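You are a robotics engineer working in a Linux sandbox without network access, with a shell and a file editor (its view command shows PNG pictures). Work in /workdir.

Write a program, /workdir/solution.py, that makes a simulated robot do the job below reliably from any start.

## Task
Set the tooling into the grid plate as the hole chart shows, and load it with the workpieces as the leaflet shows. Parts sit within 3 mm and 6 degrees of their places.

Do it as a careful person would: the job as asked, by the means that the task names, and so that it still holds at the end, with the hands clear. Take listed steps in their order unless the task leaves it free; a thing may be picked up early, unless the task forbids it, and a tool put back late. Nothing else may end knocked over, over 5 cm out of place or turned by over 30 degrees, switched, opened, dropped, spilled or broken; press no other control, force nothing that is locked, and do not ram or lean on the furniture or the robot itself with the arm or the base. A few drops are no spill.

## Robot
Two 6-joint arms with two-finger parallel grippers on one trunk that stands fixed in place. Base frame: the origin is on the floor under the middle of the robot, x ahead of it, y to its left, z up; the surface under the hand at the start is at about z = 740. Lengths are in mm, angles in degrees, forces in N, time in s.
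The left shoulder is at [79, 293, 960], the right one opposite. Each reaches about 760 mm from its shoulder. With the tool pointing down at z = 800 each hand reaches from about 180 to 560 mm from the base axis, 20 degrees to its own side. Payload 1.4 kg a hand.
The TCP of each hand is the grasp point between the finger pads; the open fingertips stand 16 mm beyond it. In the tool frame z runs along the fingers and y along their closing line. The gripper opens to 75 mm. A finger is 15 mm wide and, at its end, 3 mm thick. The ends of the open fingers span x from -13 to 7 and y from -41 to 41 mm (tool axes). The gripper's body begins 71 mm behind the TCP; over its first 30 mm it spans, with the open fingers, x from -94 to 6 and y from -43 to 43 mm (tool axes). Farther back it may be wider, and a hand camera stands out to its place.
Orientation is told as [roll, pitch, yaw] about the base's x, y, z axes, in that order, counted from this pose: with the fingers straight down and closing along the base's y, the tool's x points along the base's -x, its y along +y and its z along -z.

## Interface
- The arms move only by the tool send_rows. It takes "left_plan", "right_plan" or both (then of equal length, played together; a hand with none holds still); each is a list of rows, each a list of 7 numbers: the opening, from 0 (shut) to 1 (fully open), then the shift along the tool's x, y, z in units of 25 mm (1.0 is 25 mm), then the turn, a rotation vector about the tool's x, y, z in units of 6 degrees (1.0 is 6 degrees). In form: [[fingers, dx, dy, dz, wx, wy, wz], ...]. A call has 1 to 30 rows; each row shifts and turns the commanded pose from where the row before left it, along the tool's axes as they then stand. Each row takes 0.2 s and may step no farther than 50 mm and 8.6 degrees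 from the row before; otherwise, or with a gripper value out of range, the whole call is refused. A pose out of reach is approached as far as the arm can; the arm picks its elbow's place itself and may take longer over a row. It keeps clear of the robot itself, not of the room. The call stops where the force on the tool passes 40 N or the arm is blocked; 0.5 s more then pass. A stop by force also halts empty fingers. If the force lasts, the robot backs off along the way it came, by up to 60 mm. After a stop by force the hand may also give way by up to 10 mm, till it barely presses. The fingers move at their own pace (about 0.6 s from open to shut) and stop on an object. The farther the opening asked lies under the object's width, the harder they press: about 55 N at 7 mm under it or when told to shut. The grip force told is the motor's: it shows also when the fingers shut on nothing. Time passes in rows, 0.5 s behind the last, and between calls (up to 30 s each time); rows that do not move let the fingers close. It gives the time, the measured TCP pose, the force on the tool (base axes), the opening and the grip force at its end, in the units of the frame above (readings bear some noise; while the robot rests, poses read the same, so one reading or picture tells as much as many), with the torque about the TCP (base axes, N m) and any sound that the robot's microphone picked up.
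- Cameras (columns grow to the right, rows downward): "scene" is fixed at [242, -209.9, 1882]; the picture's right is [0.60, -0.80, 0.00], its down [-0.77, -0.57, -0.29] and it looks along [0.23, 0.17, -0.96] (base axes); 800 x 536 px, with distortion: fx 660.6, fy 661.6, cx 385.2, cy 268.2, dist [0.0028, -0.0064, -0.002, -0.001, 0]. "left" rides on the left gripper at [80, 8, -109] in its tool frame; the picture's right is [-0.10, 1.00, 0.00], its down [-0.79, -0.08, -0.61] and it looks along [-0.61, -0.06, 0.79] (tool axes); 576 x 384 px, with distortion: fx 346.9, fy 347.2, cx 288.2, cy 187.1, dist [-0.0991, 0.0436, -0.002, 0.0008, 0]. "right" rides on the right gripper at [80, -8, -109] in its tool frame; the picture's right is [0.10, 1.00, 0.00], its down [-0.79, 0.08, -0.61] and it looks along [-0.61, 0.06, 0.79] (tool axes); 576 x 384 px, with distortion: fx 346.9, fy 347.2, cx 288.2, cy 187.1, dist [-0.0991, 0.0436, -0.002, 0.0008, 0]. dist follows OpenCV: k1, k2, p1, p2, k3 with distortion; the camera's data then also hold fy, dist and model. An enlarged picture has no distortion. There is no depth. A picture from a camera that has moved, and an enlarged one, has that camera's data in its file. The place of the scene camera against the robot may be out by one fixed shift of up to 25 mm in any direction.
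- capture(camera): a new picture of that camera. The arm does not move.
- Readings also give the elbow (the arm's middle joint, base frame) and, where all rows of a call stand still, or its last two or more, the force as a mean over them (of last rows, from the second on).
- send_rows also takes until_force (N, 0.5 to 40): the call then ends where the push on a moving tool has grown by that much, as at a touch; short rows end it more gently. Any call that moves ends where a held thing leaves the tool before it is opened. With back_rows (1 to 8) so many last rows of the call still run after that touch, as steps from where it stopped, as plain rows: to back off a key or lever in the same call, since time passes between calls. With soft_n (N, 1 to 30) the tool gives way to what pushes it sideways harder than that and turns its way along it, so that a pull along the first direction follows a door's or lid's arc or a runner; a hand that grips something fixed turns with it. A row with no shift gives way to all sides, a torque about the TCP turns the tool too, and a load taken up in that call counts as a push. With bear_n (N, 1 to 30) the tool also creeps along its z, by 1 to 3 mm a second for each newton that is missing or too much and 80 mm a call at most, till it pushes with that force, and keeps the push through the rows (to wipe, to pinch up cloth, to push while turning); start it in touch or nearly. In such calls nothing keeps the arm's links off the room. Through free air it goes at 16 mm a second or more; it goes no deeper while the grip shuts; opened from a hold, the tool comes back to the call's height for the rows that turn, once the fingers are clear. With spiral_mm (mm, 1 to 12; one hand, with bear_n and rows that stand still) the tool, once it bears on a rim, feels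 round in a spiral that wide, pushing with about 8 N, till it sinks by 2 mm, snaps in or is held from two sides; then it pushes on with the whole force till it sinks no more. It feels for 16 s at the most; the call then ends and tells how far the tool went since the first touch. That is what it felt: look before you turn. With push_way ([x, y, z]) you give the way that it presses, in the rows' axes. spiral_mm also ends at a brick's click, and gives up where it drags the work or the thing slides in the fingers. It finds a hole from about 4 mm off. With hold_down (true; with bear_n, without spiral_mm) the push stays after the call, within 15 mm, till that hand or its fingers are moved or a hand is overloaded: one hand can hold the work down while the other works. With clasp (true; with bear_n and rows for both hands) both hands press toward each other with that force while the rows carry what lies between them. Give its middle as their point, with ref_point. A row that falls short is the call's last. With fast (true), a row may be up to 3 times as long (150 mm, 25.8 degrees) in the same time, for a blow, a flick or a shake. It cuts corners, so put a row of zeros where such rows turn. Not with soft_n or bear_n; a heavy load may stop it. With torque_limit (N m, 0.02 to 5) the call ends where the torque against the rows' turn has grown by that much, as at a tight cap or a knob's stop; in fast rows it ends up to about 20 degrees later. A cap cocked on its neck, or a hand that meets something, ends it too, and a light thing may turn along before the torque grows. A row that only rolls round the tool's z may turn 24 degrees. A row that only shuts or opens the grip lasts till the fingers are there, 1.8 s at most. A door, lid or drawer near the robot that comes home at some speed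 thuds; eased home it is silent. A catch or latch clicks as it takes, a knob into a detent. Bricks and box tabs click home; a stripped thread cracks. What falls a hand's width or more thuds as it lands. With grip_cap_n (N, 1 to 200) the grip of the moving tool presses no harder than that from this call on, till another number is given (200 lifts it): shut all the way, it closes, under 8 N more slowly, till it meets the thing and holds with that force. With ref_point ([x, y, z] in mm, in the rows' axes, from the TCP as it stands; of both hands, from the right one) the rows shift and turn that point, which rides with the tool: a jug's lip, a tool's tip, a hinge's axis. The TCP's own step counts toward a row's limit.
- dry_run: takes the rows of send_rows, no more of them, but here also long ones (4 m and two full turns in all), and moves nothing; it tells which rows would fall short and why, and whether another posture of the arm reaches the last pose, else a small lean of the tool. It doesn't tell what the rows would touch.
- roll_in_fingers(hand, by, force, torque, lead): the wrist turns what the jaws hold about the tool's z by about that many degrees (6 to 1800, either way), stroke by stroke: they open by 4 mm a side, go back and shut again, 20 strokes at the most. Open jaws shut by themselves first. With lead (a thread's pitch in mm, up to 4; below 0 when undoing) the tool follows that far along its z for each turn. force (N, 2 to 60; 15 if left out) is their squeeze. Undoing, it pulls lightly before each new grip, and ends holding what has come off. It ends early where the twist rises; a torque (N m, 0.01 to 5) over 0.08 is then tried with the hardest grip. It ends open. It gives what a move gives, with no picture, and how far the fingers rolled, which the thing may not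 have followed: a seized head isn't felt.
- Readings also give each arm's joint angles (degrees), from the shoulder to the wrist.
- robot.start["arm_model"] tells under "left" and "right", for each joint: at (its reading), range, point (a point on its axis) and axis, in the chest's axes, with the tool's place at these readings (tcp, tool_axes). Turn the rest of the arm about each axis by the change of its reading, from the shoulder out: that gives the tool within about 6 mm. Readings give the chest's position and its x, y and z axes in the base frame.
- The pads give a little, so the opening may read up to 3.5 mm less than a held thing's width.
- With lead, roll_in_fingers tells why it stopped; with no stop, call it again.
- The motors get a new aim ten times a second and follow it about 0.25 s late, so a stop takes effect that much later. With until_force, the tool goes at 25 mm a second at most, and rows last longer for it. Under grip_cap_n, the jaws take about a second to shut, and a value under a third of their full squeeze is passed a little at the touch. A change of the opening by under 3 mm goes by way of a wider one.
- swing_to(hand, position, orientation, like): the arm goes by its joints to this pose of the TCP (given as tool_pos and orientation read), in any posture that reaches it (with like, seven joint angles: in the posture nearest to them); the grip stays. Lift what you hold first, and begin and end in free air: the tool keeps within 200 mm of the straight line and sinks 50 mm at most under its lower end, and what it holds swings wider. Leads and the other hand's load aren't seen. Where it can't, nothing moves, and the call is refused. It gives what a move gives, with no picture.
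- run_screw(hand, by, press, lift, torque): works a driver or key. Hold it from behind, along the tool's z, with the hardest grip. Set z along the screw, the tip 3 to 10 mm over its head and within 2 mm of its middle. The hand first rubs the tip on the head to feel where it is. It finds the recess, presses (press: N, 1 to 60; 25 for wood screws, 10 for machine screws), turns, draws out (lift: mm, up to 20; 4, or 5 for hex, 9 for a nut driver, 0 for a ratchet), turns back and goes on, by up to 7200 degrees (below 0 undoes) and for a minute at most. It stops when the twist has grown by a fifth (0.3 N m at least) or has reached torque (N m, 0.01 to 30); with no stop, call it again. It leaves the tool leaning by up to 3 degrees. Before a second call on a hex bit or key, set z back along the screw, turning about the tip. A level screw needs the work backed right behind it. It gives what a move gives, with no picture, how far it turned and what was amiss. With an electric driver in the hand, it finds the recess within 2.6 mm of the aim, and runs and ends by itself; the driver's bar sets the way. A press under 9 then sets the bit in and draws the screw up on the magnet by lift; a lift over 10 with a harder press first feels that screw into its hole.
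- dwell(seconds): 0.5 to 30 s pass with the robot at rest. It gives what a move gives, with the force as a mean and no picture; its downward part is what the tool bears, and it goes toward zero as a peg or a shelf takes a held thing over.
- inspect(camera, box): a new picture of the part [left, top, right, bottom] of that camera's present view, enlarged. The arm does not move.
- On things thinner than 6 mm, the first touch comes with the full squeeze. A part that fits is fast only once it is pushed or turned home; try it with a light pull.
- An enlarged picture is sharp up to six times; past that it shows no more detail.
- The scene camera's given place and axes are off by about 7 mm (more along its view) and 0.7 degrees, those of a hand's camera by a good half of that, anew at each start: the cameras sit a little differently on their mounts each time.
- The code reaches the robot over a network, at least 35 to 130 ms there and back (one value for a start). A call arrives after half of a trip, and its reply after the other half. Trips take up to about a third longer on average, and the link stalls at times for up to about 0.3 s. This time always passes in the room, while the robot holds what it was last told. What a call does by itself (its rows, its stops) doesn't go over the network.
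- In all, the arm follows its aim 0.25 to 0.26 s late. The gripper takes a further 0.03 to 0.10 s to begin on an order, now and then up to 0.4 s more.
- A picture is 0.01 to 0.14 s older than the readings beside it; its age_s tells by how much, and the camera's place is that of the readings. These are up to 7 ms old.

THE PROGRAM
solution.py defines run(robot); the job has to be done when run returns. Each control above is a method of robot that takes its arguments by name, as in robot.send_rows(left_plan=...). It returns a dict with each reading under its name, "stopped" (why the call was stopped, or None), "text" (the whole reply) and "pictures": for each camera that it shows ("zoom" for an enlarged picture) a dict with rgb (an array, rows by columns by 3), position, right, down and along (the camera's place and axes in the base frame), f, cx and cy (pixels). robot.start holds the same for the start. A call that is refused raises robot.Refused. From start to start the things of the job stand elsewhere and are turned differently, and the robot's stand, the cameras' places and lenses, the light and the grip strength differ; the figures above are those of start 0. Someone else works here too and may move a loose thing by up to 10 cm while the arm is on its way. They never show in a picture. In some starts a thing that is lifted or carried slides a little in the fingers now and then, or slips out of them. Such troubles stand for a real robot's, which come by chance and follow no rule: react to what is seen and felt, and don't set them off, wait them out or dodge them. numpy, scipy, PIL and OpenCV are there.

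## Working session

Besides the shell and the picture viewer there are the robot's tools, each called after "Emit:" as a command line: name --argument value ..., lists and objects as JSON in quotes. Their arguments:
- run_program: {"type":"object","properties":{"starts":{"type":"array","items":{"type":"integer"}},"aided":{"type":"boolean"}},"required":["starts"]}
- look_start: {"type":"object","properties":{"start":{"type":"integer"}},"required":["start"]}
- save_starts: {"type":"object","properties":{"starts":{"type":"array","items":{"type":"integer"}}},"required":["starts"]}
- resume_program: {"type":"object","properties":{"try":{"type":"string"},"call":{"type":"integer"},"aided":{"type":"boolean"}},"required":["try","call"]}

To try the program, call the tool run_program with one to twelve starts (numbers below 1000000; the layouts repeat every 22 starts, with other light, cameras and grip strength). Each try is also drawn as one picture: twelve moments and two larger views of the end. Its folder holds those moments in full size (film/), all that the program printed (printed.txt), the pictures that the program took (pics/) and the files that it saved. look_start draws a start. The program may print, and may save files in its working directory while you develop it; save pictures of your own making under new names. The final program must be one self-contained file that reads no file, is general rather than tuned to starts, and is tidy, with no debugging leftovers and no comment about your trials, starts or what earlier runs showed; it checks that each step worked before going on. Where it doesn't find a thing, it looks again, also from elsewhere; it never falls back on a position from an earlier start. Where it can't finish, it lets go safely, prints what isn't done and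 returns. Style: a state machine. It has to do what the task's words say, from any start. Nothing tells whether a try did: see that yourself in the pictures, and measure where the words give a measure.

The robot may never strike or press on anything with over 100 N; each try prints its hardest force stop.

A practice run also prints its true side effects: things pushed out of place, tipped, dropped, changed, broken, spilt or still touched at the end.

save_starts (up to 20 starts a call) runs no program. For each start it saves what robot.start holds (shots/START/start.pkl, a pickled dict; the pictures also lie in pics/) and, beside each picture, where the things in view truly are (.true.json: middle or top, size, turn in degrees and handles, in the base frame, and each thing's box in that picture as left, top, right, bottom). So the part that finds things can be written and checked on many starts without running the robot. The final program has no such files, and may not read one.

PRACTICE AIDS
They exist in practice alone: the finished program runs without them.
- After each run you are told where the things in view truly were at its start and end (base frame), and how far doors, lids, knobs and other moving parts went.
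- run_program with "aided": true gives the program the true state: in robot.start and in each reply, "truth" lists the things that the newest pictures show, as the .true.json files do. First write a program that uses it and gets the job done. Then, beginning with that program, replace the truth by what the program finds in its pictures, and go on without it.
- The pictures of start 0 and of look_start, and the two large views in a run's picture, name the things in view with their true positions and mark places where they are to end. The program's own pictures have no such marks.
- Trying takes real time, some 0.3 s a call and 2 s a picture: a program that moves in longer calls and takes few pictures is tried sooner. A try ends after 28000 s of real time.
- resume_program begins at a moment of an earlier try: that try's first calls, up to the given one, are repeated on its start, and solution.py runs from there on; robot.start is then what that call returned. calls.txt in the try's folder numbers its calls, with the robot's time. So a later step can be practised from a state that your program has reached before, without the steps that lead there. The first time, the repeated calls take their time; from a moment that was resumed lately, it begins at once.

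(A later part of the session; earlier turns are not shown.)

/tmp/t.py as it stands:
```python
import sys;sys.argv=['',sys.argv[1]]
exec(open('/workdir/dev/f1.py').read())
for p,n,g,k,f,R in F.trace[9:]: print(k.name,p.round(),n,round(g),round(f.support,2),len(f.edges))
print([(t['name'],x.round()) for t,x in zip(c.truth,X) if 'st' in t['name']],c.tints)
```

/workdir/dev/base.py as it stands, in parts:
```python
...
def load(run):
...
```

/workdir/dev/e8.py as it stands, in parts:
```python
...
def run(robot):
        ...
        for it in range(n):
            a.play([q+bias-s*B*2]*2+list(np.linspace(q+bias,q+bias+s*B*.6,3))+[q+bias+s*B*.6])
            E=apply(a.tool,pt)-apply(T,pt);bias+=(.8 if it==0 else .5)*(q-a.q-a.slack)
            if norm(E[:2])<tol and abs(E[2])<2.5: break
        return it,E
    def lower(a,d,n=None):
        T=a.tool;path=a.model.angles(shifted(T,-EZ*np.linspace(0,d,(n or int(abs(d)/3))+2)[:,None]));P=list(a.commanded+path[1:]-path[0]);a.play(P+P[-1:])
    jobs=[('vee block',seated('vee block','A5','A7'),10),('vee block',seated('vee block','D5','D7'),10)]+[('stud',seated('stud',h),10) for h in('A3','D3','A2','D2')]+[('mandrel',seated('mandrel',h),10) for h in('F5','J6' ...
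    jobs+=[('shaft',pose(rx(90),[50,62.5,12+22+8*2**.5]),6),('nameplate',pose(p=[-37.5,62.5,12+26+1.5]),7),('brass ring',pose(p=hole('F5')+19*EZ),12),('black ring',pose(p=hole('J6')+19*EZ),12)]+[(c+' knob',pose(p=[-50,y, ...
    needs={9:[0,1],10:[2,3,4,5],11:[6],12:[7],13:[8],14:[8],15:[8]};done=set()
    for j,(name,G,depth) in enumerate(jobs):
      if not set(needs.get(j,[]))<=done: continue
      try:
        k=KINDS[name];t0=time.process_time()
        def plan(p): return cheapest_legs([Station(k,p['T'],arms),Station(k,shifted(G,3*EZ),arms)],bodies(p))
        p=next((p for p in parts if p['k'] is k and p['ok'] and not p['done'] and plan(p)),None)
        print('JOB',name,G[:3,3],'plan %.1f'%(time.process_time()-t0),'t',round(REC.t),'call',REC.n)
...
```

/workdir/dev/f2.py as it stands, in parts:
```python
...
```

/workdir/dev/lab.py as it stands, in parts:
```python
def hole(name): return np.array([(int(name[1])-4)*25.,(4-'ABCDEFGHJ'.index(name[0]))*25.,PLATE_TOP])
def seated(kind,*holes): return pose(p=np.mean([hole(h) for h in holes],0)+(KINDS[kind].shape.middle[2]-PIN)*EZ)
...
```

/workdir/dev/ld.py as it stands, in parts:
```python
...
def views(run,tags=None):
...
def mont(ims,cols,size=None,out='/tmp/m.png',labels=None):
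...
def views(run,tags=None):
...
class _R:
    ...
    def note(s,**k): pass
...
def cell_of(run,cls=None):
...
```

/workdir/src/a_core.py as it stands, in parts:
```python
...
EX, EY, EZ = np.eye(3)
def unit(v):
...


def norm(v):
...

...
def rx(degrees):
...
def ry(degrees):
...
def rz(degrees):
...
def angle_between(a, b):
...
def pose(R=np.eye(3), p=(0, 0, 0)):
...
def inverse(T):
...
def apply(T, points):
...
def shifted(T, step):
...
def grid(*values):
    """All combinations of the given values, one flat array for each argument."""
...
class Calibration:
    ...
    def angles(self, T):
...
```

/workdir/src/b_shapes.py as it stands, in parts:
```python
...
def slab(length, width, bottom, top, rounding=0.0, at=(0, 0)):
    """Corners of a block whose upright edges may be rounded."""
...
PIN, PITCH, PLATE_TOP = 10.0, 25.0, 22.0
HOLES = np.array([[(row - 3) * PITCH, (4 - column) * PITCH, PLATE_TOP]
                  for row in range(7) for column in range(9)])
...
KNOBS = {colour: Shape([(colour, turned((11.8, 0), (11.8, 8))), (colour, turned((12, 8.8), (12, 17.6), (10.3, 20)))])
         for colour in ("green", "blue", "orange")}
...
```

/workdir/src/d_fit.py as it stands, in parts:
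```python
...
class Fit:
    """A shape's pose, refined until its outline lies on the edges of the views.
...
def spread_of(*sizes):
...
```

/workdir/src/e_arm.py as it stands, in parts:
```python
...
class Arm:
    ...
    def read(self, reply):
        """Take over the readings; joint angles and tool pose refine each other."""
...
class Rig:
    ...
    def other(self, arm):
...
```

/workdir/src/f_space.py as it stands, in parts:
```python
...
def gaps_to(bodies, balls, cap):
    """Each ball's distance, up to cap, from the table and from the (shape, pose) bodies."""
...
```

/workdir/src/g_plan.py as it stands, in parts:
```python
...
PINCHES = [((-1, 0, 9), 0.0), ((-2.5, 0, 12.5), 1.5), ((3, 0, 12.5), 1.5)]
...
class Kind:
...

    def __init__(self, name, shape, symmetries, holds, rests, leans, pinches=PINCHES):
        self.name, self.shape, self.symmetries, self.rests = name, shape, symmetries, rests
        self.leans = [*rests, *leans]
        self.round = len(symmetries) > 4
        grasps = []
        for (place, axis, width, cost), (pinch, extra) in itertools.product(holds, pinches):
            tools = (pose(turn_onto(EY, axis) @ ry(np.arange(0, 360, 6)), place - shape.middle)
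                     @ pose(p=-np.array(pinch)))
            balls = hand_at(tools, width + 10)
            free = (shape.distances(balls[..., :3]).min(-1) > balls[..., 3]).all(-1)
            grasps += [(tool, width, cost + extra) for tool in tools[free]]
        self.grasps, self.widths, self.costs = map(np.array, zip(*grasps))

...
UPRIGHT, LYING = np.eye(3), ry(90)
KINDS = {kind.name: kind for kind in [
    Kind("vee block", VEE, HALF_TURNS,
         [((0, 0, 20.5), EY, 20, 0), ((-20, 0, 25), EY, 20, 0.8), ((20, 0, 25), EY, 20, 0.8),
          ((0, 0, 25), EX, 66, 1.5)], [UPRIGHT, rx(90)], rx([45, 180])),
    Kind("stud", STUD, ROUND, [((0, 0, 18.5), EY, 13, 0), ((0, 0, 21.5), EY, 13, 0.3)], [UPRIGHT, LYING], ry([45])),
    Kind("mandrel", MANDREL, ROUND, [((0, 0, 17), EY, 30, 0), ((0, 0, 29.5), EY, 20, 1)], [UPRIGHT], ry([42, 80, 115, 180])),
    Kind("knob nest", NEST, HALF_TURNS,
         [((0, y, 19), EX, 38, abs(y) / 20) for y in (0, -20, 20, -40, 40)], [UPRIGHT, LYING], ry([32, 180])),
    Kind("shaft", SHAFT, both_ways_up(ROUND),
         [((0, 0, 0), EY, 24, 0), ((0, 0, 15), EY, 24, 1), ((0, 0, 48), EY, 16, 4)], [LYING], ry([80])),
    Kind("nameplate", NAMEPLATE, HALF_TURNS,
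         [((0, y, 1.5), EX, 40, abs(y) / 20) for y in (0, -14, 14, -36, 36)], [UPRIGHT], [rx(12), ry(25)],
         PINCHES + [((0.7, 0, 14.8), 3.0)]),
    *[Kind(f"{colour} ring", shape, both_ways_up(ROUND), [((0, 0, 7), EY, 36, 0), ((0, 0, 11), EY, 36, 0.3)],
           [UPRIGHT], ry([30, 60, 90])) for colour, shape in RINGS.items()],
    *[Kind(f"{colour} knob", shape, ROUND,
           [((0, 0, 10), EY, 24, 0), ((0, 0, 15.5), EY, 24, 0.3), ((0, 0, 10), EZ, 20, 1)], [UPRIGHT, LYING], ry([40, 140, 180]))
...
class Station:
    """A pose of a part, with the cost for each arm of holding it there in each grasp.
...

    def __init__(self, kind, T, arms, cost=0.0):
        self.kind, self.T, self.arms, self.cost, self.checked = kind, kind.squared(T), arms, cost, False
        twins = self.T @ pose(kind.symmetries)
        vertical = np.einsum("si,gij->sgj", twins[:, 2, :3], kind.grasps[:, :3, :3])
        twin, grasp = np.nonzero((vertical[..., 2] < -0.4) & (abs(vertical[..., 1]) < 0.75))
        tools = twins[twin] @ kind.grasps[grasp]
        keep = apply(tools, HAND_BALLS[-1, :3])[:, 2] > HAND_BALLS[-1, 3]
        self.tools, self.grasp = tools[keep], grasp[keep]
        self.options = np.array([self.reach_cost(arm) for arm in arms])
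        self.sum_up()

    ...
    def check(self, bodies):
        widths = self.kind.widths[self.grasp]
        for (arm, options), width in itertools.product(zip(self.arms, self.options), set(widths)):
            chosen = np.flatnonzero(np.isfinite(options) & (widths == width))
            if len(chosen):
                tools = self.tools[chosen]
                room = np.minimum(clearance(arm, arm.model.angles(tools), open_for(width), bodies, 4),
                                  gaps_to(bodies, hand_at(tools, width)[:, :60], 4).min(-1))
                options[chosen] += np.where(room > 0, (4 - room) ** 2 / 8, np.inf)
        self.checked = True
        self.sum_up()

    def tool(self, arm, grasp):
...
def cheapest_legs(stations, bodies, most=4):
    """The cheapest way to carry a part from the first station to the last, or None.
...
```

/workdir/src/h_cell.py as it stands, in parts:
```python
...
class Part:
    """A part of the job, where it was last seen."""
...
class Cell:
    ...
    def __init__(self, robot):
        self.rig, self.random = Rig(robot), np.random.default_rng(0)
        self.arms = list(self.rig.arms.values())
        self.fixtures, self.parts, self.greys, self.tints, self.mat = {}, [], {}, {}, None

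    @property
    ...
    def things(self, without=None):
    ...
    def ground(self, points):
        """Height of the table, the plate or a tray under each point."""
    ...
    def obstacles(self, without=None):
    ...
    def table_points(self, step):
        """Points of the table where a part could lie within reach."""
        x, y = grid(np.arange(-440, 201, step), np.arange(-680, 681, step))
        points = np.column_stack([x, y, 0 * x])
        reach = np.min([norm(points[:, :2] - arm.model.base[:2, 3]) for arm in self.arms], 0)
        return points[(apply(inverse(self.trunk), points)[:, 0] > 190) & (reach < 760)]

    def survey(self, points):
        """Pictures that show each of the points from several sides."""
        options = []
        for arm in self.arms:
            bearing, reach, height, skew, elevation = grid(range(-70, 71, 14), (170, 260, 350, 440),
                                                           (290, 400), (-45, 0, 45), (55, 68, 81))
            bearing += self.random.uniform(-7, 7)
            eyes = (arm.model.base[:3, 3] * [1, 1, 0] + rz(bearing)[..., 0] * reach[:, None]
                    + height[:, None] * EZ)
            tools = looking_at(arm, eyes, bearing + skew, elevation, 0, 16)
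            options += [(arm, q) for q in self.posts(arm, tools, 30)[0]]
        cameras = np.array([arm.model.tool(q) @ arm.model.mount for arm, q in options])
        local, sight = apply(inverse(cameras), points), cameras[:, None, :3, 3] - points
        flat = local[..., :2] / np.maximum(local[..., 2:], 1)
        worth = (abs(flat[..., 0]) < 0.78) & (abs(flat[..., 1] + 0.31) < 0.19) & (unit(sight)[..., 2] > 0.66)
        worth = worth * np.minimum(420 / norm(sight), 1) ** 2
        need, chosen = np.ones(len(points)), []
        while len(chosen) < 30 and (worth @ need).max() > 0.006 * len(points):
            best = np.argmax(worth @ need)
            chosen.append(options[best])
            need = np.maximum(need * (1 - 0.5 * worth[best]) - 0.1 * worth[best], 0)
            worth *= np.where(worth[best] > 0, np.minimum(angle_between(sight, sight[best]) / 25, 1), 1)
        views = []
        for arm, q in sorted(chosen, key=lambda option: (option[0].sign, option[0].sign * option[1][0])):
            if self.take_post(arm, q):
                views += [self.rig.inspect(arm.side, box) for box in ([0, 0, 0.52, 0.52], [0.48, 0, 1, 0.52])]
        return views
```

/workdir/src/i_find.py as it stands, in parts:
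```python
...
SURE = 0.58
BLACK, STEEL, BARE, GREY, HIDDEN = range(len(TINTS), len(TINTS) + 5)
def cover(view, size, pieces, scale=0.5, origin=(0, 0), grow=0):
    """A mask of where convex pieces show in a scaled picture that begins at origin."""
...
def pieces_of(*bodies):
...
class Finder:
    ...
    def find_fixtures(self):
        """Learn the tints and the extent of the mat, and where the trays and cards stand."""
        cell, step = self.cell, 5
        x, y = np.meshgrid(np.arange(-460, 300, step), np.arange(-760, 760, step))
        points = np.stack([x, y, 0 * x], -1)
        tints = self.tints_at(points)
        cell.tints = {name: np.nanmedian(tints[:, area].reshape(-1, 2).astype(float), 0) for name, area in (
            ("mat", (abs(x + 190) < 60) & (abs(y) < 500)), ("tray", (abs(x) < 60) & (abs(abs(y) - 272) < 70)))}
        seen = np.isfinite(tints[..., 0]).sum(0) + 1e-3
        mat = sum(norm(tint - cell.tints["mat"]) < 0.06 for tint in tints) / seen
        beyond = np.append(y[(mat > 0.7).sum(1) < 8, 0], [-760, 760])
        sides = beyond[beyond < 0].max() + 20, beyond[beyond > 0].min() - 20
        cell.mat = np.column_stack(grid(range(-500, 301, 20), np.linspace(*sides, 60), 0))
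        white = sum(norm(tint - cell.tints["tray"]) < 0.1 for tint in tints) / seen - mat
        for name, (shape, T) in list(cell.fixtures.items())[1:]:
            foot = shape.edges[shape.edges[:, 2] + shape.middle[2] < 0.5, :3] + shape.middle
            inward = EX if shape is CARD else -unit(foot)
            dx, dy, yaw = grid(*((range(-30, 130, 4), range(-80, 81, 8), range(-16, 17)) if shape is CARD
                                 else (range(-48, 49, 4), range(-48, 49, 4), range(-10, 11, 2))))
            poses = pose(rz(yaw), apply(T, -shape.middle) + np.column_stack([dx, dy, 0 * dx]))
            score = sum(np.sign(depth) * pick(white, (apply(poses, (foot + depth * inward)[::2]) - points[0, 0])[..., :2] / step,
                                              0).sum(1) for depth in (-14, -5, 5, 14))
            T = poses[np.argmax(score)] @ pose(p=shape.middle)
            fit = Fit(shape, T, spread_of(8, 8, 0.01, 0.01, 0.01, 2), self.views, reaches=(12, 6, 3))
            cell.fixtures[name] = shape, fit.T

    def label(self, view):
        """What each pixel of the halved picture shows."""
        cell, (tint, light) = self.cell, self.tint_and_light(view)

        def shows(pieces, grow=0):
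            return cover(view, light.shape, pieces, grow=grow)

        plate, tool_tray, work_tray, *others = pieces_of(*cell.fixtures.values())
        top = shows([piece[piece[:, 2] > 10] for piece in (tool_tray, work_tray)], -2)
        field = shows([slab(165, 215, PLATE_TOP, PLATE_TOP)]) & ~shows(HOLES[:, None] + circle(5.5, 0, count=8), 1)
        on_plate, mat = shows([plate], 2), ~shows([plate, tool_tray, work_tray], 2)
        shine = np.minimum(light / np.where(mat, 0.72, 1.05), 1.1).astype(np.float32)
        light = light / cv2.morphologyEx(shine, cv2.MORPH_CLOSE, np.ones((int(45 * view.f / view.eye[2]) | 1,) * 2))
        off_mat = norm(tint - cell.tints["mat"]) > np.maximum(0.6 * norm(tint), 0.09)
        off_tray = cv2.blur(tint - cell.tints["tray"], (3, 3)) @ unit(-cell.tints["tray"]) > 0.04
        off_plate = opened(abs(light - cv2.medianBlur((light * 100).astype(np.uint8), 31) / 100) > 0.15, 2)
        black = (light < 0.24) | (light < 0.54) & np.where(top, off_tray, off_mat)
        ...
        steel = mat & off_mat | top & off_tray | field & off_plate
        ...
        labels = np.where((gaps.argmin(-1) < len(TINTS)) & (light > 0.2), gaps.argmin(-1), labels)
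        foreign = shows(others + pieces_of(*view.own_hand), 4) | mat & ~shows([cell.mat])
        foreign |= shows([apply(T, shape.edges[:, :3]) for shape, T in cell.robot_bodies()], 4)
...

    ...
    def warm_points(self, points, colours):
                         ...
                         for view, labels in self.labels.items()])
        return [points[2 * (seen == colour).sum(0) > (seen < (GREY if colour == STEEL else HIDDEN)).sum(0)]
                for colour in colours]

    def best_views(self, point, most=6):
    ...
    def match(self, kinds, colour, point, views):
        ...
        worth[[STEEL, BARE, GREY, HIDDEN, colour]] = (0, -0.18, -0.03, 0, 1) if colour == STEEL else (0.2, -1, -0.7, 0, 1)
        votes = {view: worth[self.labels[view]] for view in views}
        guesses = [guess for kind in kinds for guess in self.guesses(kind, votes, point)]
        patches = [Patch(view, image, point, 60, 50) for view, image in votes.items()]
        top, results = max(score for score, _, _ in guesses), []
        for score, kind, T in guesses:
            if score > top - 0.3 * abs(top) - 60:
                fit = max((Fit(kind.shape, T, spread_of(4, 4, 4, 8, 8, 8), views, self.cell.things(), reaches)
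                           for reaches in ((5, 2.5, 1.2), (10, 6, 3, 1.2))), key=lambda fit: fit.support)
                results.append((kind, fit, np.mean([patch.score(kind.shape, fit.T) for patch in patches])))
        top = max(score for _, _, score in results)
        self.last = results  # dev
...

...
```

View /tmp/m.png

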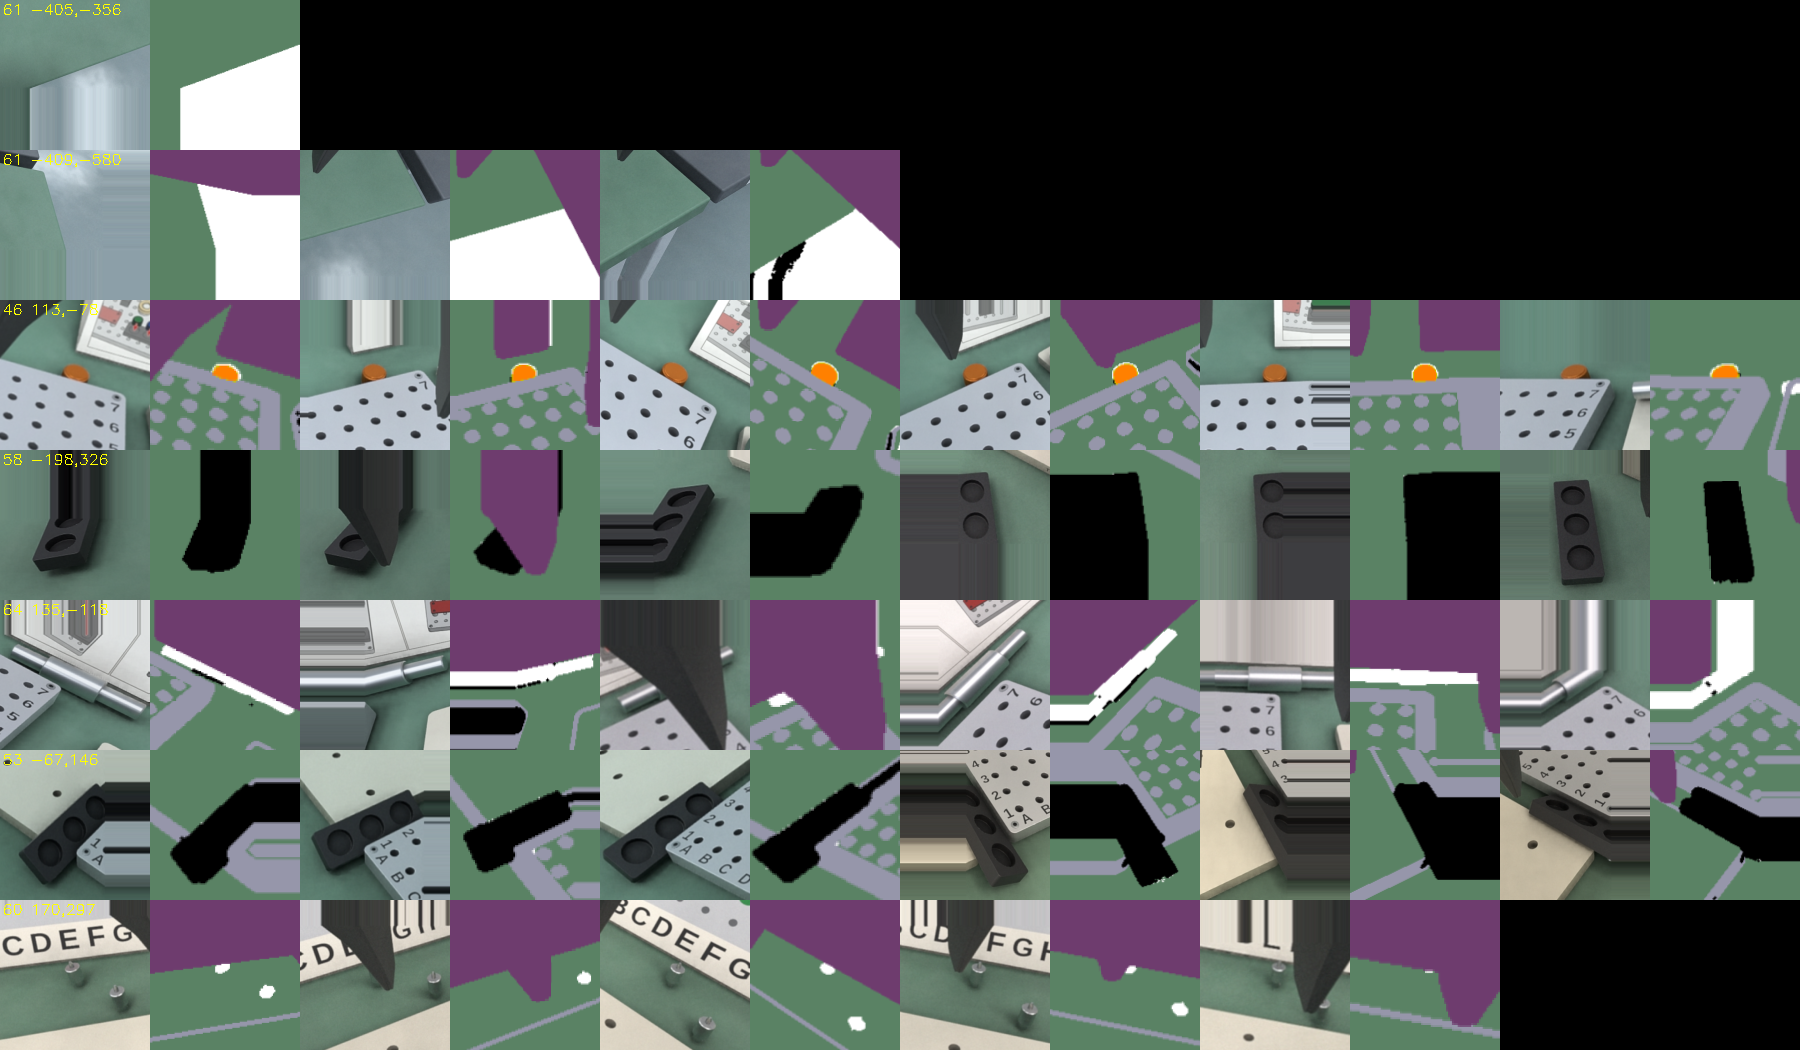

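```bash
cd /workdir && python - <<'E'
s=open('src/i_find.py').read()
a=s.index("        beyond = np.append(");b=s.index("        white = sum(")
s=s[:a]+'''        beyond = np.append(y[(mat > 0.7).sum(1) < 8, 0], [-760, 760])
        front = x[0, np.argmax((mat > 0.7).sum(0) > 30)]
        cell.mat = np.column_stack(grid(np.linspace(front + 15, 300, 30), np.linspace(
            beyond[beyond < 0].max() + 20, beyond[beyond > 0].min() - 20, 60), 0))
'''+s[b:]
s=s.replace("shows(others + pieces_of(*view.own_hand), 4)","shows(others + pieces_of(*view.own_hand), 2)")
s=s.replace('''        votes = {view: worth[self.labels[view]] for view in views}
''','''        votes = {view: worth[self.labels[view]] for view in views}
        for view, image in votes.items():
            before = point + unit((view.eye - point) * [1, 1, 0]) * 25
            if self.cell.ground(before) > self.cell.ground(point):
                screen = min(pieces_of(*self.cell.fixtures.values())[:3], key=lambda piece: norm(piece.mean(0) - before))
                image[cover(view, image.shape, [screen]) & (image < 0)] = 0
''')
s=s.replace('''                fit = max((Fit(kind.shape, T, spread_of(4, 4, 4, 8, 8, 8), views, self.cell.things(), reaches)
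                           for reaches in ((5, 2.5, 1.2), (10, 6, 3, 1.2))), key=lambda fit: fit.support)
                results.append((kind, fit, np.mean([patch.score(kind.shape, fit.T) for patch in patches])))
''','''XXX''')
a=s.index("        for score, kind, T in guesses:");b=s.index("XXX")+3
s=s[:a]+'''        for attempt in range(6):
            for score, kind, T in guesses:
                if score > top - 0.3 * abs(top) - 60:
                    T = shifted(T, self.cell.random.normal(0, 3.5 * min(attempt, 1), 3))
                    fit = Fit(kind.shape, T, spread_of(4, 4, 4, 8, 8, 8), views, self.cell.things(),
                              (9, 5, 2.5, 1.2)[1 - attempt % 2:])
                    results.append((kind, fit, np.mean([patch.score(kind.shape, fit.T) for patch in patches])))
            if max(fit.support for _, fit, _ in results) > SURE + 0.05:
                break
'''+s[b:]
open('src/i_find.py','w').write(s)
s=open('src/h_cell.py').read()
s=s.replace("self.greys, self.tints, self.mat = {}, [], {}, {}, None\n","self.greys, self.tints = {}, [], {}, {}\n        self.mat = slab(880, 1360, 0, 0)\n")
s=s.replace("x, y = grid(np.arange(-440, 201, step), np.arange(-680, 681, step))","low, high = self.mat.min(0), self.mat.max(0)\n        x, y = grid(np.arange(low[0], 210, step), np.arange(low[1], high[1], step))")
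open('src/h_cell.py','w').write(s)
E
export OMP_NUM_THREADS=1; python dev/f1.py $(seq 44 54) > /tmp/a.txt & python dev/f1.py $(seq 55 65) > /tmp/b.txt; wait; cat /tmp/a.txt /tmp/b.txt | sed 's/rms.*missed//'
```

```text
44 9s 16 16  []
45 9s 18 18  ['black ring']
  BAD black ring [ 111. -408.    3.] sup 0.75 gain 643 tilt 1/0 d [ 3. -2. -4.] views 4
46 9s 17 21  []
47 9s 18 18  []
  BAD stud [168. 415.  -2.] sup 0.53 gain 59 tilt 78/0 d [110. -45. -19.] views 2
48 8s 16 17  []
49 7s 17 17  []
50 9s 18 20  []
51 7s 16 16  []
52 9s 19 20  []
  BAD stud [214.  57.  18.] sup 0.56 gain 53 tilt 6/0 d [79.  7.  2.] views 1
53 9s 17 18  []
  BAD stud [208. -71.  11.] sup 0.58 gain 0 tilt 26/0 d [  62. -191.   -7.] views 2
54 8s 16 16  []
55 10s 18 19  []
  BAD stud [ 74. 382.  11.] sup 0.65 gain -19 tilt 91/0 d [ 64. -45.  -5.] views 2
56 10s 16 20  []
57 9s 18 19  []
58 8s 16 16  []
59 8s 16 16  []
60 10s 17 21  ['stud']
  BAD stud [184. 298.  15.] sup 0.36 gain 95 tilt 47/0 d [16.  3. -1.] views 3
61 8s 14 14  ['shaft', 'stud', 'stud', 'stud']
  BAD shaft [ 171. -219.   17.] sup 0.56 gain 158 tilt 75/73 d [  2. -36.   5.] views 2
62 8s 18 18  []
63 9s 18 21  []
64 9s 16 19  []
65 10s 17 24  []
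  ok stud [-119.  206.    5.] sup 0.47 gain 173 tilt 84/90 d [-1. -1. -1.] views 5
```

```bash
cd /workdir && python /tmp/t.py 61 | cut -c1-400; python dev/f2.py 61:s:-240,399 2>/dev/null; python dev/f2.py 61:-240,399:-50,472:168,-183 65:-119,206
```

```text
61 8s 14 14 rms [1.56 1.38 1.78] scale 1.0036 missed ['shaft', 'stud', 'stud', 'stud']
  BAD shaft [ 171. -219.   17.] sup 0.56 gain 158 tilt 75/73 d [  2. -36.   5.] views 2
mandrel [ 87. 421.  16.] 121 801 0.79 5
mandrel [131. 257.  16.] 121 891 0.79 3
shaft [176.  17.  39.] 38 436 0.43 2
stud [ 31. 138.  32.] 29 55 0.73 4
shaft [ 155. -222.   23.] 26 158 0.56 2
[('stepped shaft', array([ 168., -183.,   12.])), ('support stud', array([-50., 472.,  16.])), ('support stud', array([ 40., 137.,  16.])), ('support stud', array([-240.,  399.,   16.])), ('support stud', array([-224.,  438.,   16.])), ('knob nest', array([-163.,  348.,   12.]))] {'mat': array([-0.23, -0.15]), 'tray': array([ 0.03, -0.09])}
```

View /tmp/m.png

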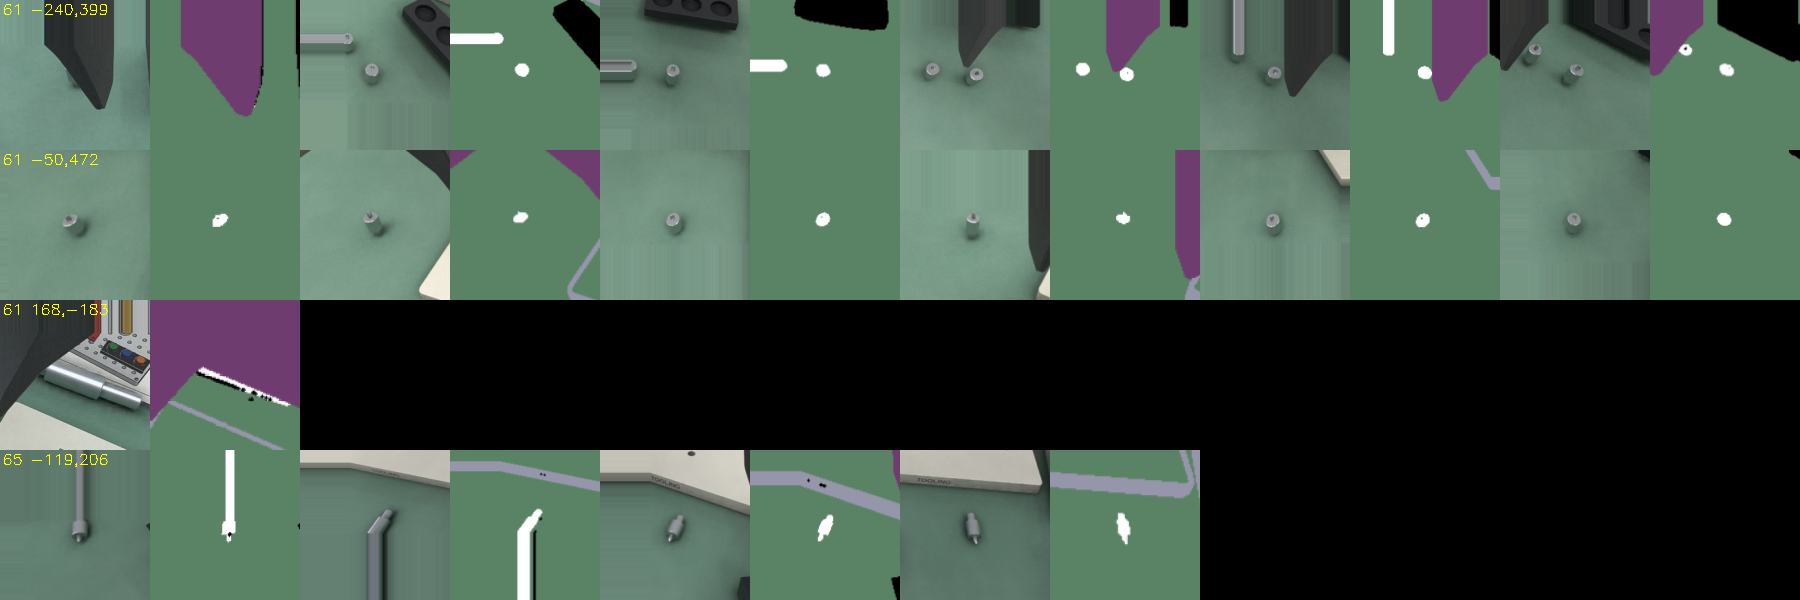

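```bash
cd /workdir && python - <<'E'
s=open('src/i_find.py').read()
s=s.replace('''        return [points[2 * (seen == colour).sum(0) > (seen < (GREY if colour == STEEL else HIDDEN)).sum(0)]
                for colour in colours]
''','''        voters = {colour: (seen < (GREY if colour == STEEL else HIDDEN)).sum(0) for colour in colours}
        return [points[2 * (seen == colour).sum(0) > np.maximum(voters[colour], 2)] for colour in colours]
''')
open('src/i_find.py','w').write(s)
s=open('src/h_cell.py').read()
s=s.replace("        worth = worth * np.minimum(420 / norm(sight), 1) ** 2\n","        worth = worth * np.minimum(420 / norm(sight), 1) ** 2\n        worth /= worth.max(0) + 1e-9\n")
s=s.replace("len(chosen) < 30 and (worth @ need).max() > 0.006","len(chosen) < 40 and (worth @ need).max() > 0.005")
open('src/h_cell.py','w').write(s)
E
export OMP_NUM_THREADS=1; python dev/f1.py 61 60 | sed 's/rms.*missed//'
cat > /tmp/t2.py <<'E'
import sys,glob;sys.path.insert(0,'/workdir/dev')
from ld import *
ims=[];lab=[]
for run in sorted(glob.glob('runs/009*')+glob.glob('runs/012*')):
    for v in views(run):
        n=str(v.note.get('k',v.note.get('name','')))
        if n.endswith('knob'): ims.append(v.rgb[::-1,::-1][30:-30,110:-110]);lab.append(run[5:]+' '+str(v.note.get('tag')))
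print(len(ims));mont(ims[:24],6,(320,290),labels=lab)
E
python /tmp/t2.py
```

```text
61 10s 16 16  ['shaft']
60 10s 16 17  ['stud']
  BAD stud [184. 298.  15.] sup 0.36 gain 95 tilt 47/0 d [16.  3. -1.] views 3
0Traceback (most recent call last):
  File "/tmp/t2.py", line 8, in <module>
    print(len(ims));mont(ims[:24],6,(320,290),labels=lab)
                    ~~~~^^^^^^^^^^^^^^^^^^^^^^^^^^^^^^^^^
  File "/workdir/dev/ld.py", line 16, in mont
    cv2.imwrite(out,np.vstack([np.hstack(ims[i:i+cols]) for i in range(0,len(ims),cols)])[...,::-1])
                    ~~~~~~~~~^^^^^^^^^^^^^^^^^^^^^^^^^^^^^^^^^^^^^^^^^^^^^^^^^^^^^^^^^^^^
    return _nx.concatenate(arrs, 0, dtype=dtype, casting=casting)
           ~~~~~~~~~~~~~~~^^^^^^^^^^^^^^^^^^^^^^^^^^^^^^^^^^^^^^^
ValueError: need at least one array to concatenate
```

View /tmp/m.png

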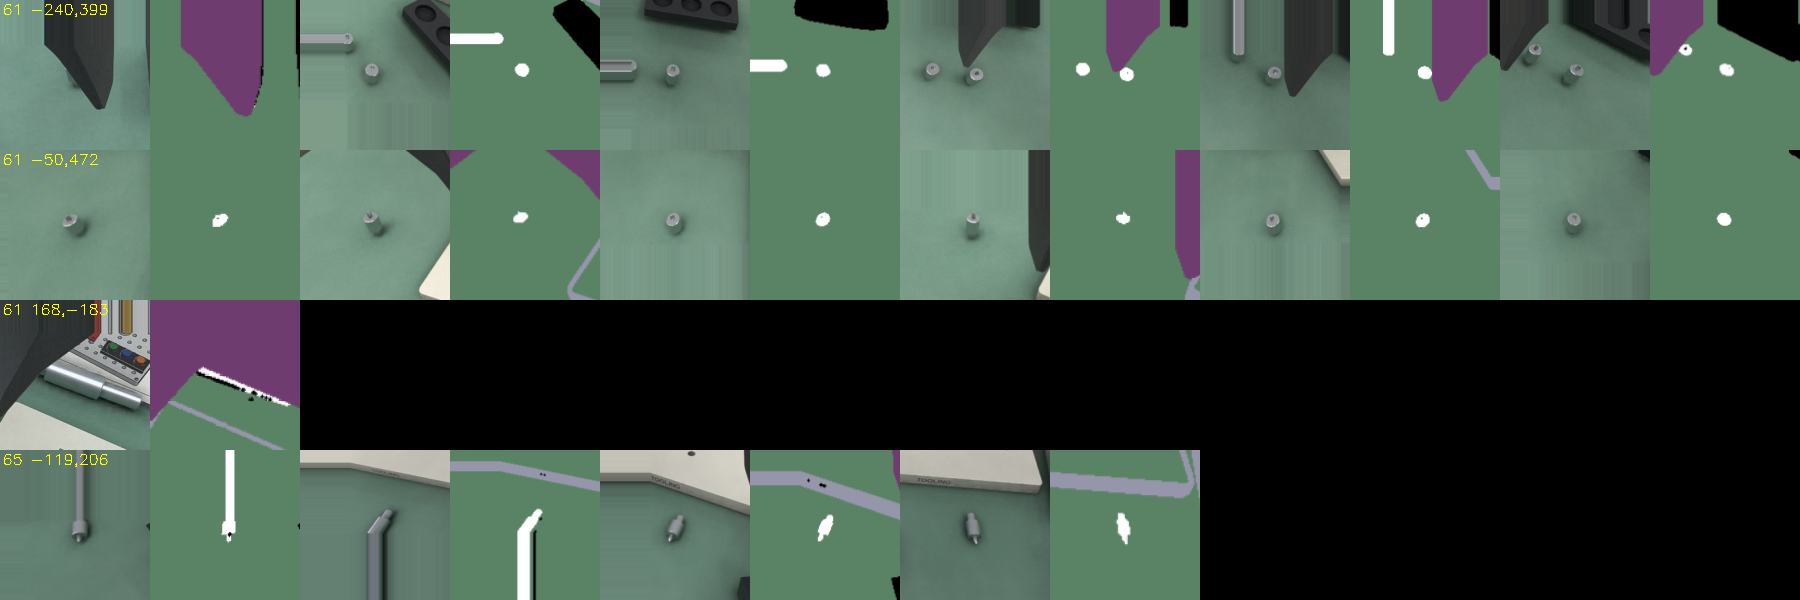

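```bash
cd /workdir && cat > src/j_job.py <<'E'
from i_find import *  # dev
# ---------------------------------------------------------------------- the job


def over(height, *holes):
    """The point at a height over the plate, midway between holes that are named as on the chart."""
    return np.mean([HOLES[9 * (int(hole[1]) - 1) + "ABCDEFGHJ".index(hole[0])] for hole in holes], 0) + height * EZ


class Place:
    """Where a part of some kind belongs, with its lowest point at the given one."""

    def __init__(self, name, point, R=UPRIGHT):
        self.kind, self.part = KINDS[name], None
        self.T = resting(self.kind.shape, R, point)


def resting(shape, R, point):
    return pose(R, point - (shape.corners @ R[2]).min() * EZ)


def leaflet():
    """The steps in their order; the places of one step may be filled in any order."""
    return [[Place("vee block", over(-PIN, *holes)) for holes in (("A5", "A7"), ("D5", "D7"))],
            [Place("stud", over(-PIN, hole)) for hole in ("A3", "D3", "A2", "D2")],
            [Place("mandrel", over(-PIN, hole)) for hole in ("J6", "F5")],
            [Place("knob nest", over(-PIN, "F2", "J2"))],
            [Place("shaft", over(11.3, "A6", "D6"), rx(90))],
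            [Place("nameplate", over(16, "A2", "D3"))],
            [Place("black ring", over(12, "J6")), Place("brass ring", over(12, "F5"))],
            [Place(f"{colour} knob", over(6, "F2", "J2") + y * EY) for colour, y in zip(KNOBS, (35, 0, -35))]]


def free_spots(cell, part):
    """Spots on the mat, far apart and with room around them, where a part may be set down."""
    points = cell.table_points(20)
    room = gaps_to(cell.obstacles(part), np.column_stack([points + 10 * EZ, 0 * points[:, 0] - 200]), 300) - 200
    reach = np.array([norm(points[:, :2] - arm.model.base[:2, 3]) for arm in cell.arms])
    ahead = apply(inverse(cell.trunk), points)[:, 0]
    inland = np.minimum(points - cell.mat.min(0), cell.mat.max(0) - points)[:, :2].min(1)
    worth = np.minimum(room - part.kind.shape.radius, 45) - reach.max(0) / 25
    usable = (room > part.kind.shape.radius + 12) & (ahead > 250) & (inland > 70) & (reach.min(0) < 600)
    spots = []
    for point in points[usable][np.argsort(-worth[usable])]:
        if all(norm(point - spot) > 90 for spot in spots):
            spots.append(point)
    return spots[:14]


def stations_on_mat(cell, part):
    kind = part.kind
    for spot, rest in itertools.product(free_spots(cell, part), kind.rests):
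        upright = rest is UPRIGHT
        span = 1 if upright and kind.round else 180 if upright or kind.name == "shaft" else 360
        for R in rz(np.arange(0, span, 22.5)) @ rest:
            yield Station(kind, resting(kind.shape, R, spot), cell.arms, 7 if upright and len(kind.pins) else 4)


def stations_in_plate(cell, part):
    kind = part.kind
    others = [other.body for other in cell.parts if other is not part]
    if len(kind.pins) == 1:
        for hole in HOLES[(HOLES[:, 0] % 75 == 0) & (HOLES[:, 1] % 50 == 0)]:
            if gaps_to(others, np.append(hole + 10 * EZ, 0)[None], 30)[0] > kind.shape.half[0] + 10:
                yield Station(kind, resting(kind.shape, UPRIGHT, hole - PIN * EZ), cell.arms, 4, seat=True)


def plan(cell, part, goal, thorough):
    """The legs that bring a part to its goal; if thorough, by way of other stations too."""
    stations = [Station(part.kind, part.T, cell.arms), Station(part.kind, goal, cell.arms, seat=True)]
    if thorough:
        stations[1:1] = [*stations_on_mat(cell, part), *stations_in_plate(cell, part)]
    return cheapest_legs(stations, cell.obstacles(part))
E
python - <<'E'
s=open('/workdir/src/g_plan.py').read()
s=s.replace("rests, leans, pinches=PINCHES):","rests, leans, pins=(), pinches=PINCHES):")
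s=s.replace("        self.leans = [*rests, *leans]\n","        self.leans, self.pins = [*rests, *leans], np.reshape(pins, (-1, 3)) - shape.middle\n")
s=s.replace("rx([45, 180])),","rx([45, 180]), [(-25, 0, 0), (25, 0, 0)]),")
s=s.replace("ry([45])),","ry([45]), [(0, 0, 0)]),").replace("115, 180])),","115, 180]), [(0, 0, 0)]),").replace("ry([32, 180])),","ry([32, 180]), [(0, -37.5, 0), (0, 37.5, 0)]),")
s=s.replace("         PINCHES + [(","         pinches=PINCHES + [(")
s=s.replace("def __init__(self, kind, T, arms, cost=0.0):","def __init__(self, kind, T, arms, cost=0.0, seat=False):")
s=s.replace("        twins = self.T @ pose(kind.symmetries)\n","        self.seat = seat\n        twins = self.T @ pose(kind.symmetries)\n")
s=s.replace("tools = self.tools[chosen]\n","tools = shifted(self.tools[chosen], 2 * self.seat * EZ)\n")
open('/workdir/src/g_plan.py','w').write(s)
E
cat > dev/p1.py <<'E'
import sys,glob,time,pickle;sys.path.insert(0,'/workdir/dev')
from ld import *
from j_job import *
lim=float(sys.argv[1])
for st in sys.argv[2:]:
    run=glob.glob('runs/01[5-7]_start'+st)[0];c=cell_of(run);fx,P=pickle.load(open('/tmp/found%s.pkl'%st,'rb'))
    c.fixtures={n:(c.fixtures[n][0],T) for n,T in fx.items()};c.mat=slab(680,1240,0,0,at=(-40,0));steps=leaflet();want=[p.kind for s in steps for p in s];t=time.time();out=[];summ=''
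    for n,T in P:
        if KINDS[n] in want:
            want.remove(KINDS[n]);k=KINDS[n]
            if T[2,2]<-.5: T=T@pose(rx(180))
            c.parts.append(Part(k,shifted(T,EZ*max(0,-apply(T,k.shape.corners)[:,2].min()))))
    for s in steps:
        for pl in s:
            C=[p for p in c.parts if p.kind is pl.kind and not p.failures]
            if not C: summ+=' ?';continue
            for th in (0,1):
                R=[(L[-1][3].total,i,L) for i,p in enumerate(C) if (L:=plan(c,p,pl.T,th))]
                if R and min(R)[0]<8: break
            if not R: p=C[0];out+=['  FAIL %s %s tilt %d r %s'%(p.kind.name,p.T[:3,3].round(),angle_between(p.T[:3,2],EZ),[round(norm(p.T[:2,3]-a.model.base[:2,3])) for a in c.arms])];summ+=' X'
            else:
                cost,i,L=min(R);p=C[i];summ+=' %s%d'%(''.join(l[0].side[0] for l in L),cost)
                Q=[[a.model.angles(s_.tool(a,g)) for s_ in (s0,s1)] for a,g,s0,s1 in L]
                if np.min(np.array(Q)[...,2])<lim: out+=['  %s %s cost %.1f q3 %s'%(p.kind.name,p.T[:3,3].round(),cost,np.array(Q)[...,2].round().ravel())]
            p.T=pl.T;p.failures=1
    print(st,'%3.0fs'%(time.time()-t),summ);print(*out,sep='\n',end='\n'*bool(out),flush=True)
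E
export OMP_NUM_THREADS=1; python dev/p1.py -48 $(seq 44 54) > /tmp/a.txt & python dev/p1.py -48 $(seq 55 65) > /tmp/b.txt; wait; cat /tmp/a.txt /tmp/b.txt
```

```text
44   3s  l1 X r0 r0 r0 lr9 r2 r3 r5 X r2 r1 r1 r0 X r0
  FAIL vee block [131. 172.  18.] tilt 1 r [659, 688]
  FAIL shaft [ 109. -396.   12.] tilt 89 r [1012, 618]
  FAIL blue knob [-137. -161.   13.] tilt 96 r [681, 330]
45   2s  l1 l4 r0 l0 l2 X r1 r4 r1 r1 r2 r2 r0 r2 r0 r0
  FAIL stud [137. 280.   8.] tilt 89 r [624, 745]
  mandrel [120.  89.  18.] cost 4.3 q3 [-49.  10.]
46   3s  l5 X r0 r0 r0 l1 r1 r1 r2 r4 r3 r1 r0 r0 r0 r3
  vee block [ 62. 471.  18.] cost 5.2 q3 [ 21. -51.]
  FAIL vee block [-55. 478.  18.] tilt 0 r [413, 695]
47   2s  l6 X r0 r0 r0 l2 r1 lr7 r4 r3 r4 r5 r2 r0 r1 r0
  vee block [-183.  405.   18.] cost 6.2 q3 [ 44. -55.]
  FAIL vee block [-57. 417.  10.] tilt 90 r [471, 710]
  black ring [  76. -427.    7.] cost 5.2 q3 [-49.   6.]
48   2s  r1 l5 l0 l0 l1 l3 r2 r4 r0 r8 r2 r1 r1 r0 r0 r0
  vee block [ 67. 440.  18.] cost 6.0 q3 [-27. -53.]
49   2s  l0 l1 l0 l1 l1 l1 r2 l1 l2 r5 r4 r1 r1 l1 r1 r1
50   4s  l0 l7 l0 l0 l0 X l2 X l2 l1 r4 r1 X l3 r2 r2
  vee block [ 90. 486.  18.] cost 7.0 q3 [-25. -54.]
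  FAIL stud [137.   7.  17.] tilt 1 r [658, 714]
  FAIL mandrel [113. 364.  16.] tilt 45 r [608, 936]
  FAIL brass ring [ 119. -152.   16.] tilt 33 r [713, 629]
51   2s  l1 X l0 r0 l0 l0 r1 r2 r0 X r2 r1 r1 r0 r1 r0
  FAIL vee block [126. 257.  10.] tilt 89 r [614, 732]
  FAIL shaft [ 100. -466.   13.] tilt 91 r [1058, 642]
52   3s  l2 X r0 l1 X X r1 l6 X X r5 r2 r1 r1 r2 r1
  FAIL vee block [-124.  277.   10.] tilt 90 r [410, 592]
  FAIL stud [123. 131.  18.] tilt 1 r [695, 705]
  FAIL stud [135.  49.  17.] tilt 0 r [745, 686]
  FAIL knob nest [-24. 226.  17.] tilt 0 r [521, 630]
  FAIL shaft [128. -61.  12.] tilt 90 r [801, 654]
  nameplate [   7. -305.   22.] cost 5.8 q3 [-51. -24.]
53   3s  r2 X r0 r0 l0 X r1 l6 X r4 r3 r1 r2 r1 r2 r5
  FAIL vee block [146. 120.  18.] tilt 0 r [737, 734]
  FAIL stud [-11. 428.   7.] tilt 90 r [533, 814]
  FAIL knob nest [-74. 146.  12.] tilt 33 r [524, 565]
54   3s  l1 X r0 r0 l0 l4 r1 l3 r0 r1 r2 r1 r1 r2 r3 r3
  FAIL vee block [139. 146.  18.] tilt 1 r [666, 689]
55   3s  l0 l1 l0 l0 l0 l0 l3 l5 r1 l2 r3 r1 r1 X r2 r0
  FAIL green knob [  55. -136.   12.] tilt 89 r [685, 549]
56   2s  l6 l6 l0 l0 l2 X r1 l1 r1 r4 r6 r1 r2 l1 r2 r1
  vee block [ 74. 470.  18.] cost 6.4 q3 [-17. -55.]
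  vee block [131. 274.  18.] cost 6.2 q3 [-21. -52.]
  FAIL stud [217.  48.   7.] tilt 95 r [720, 798]
57   3s  l0 l1 l0 l2 X X r1 l1 l1 l3 r3 r1 l1 r2 l1 r1
  FAIL stud [118. 139.   7.] tilt 89 r [593, 776]
  FAIL stud [140. 158.   7.] tilt 89 r [613, 806]
58   2s  l1 l3 l0 l0 l0 l0 l4 r10 l3 l5 X r2 r2 r2 r2 r2
  mandrel [151. -87.  17.] cost 10.3 q3 [-63.  -6.]
  FAIL nameplate [   0. -312.   21.] tilt 0 r [786, 519]
59   3s  l1 r1 r0 r0 l0 r6 r1 l5 r1 X r4 r0 r1 r1 r1 r1
  stud [128.  33.  18.] cost 6.7 q3 [-53.  22.]
  FAIL shaft [ 135. -283.   12.] tilt 90 r [941, 641]
60   2s  l1 l7 l0 l0 l1 l5 r1 l1 l1 r4 r5 r1 r1 l1 r1 r3
  vee block [-248.  318.   18.] cost 7.5 q3 [ 39. -56.]
61   3s  l3 r7 l0 l1 l0 l2 lr7 lr9 r4 X X r5 r1 r1 r1 r2
  FAIL shaft [ 177. -214.   15.] tilt 83 r [926, 714]
  FAIL nameplate [  19. -321.   20.] tilt 0 r [894, 565]
62   3s  l0 l1 l0 l0 l0 l1 l2 l1 l2 X r3 r2 r1 l3 r2 r0
  FAIL shaft [ 156. -215.   12.] tilt 90 r [802, 625]
63   3s  l0 l0 l0 l0 l0 l0 l2 l1 X r4 r3 r1 r1 r1 r1 r2
  FAIL knob nest [-254.  186.   12.] tilt 0 r [239, 546]
64   3s  l0 l2 l0 l0 l0 ll7 l1 l1 l1 X l6 l1 r6 l2 l2 r2
  FAIL shaft [ 132. -118.   12.] tilt 89 r [650, 718]
  nameplate [ -20. -333.   21.] cost 7.0 q3 [-49.  -7.]
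  brass ring [  32. -425.    7.] cost 6.6 q3 [-20. -51.]
65   2s  l0 l0 l0 l0 l1 X l1 l2 l0 l0 l6 r1 l1 r2 l3 l2
  FAIL stud [-119.  206.    7.] tilt 84 r [364, 763]
  nameplate [ -24. -309.   21.] cost 7.0 q3 [-51.  -8.]
```

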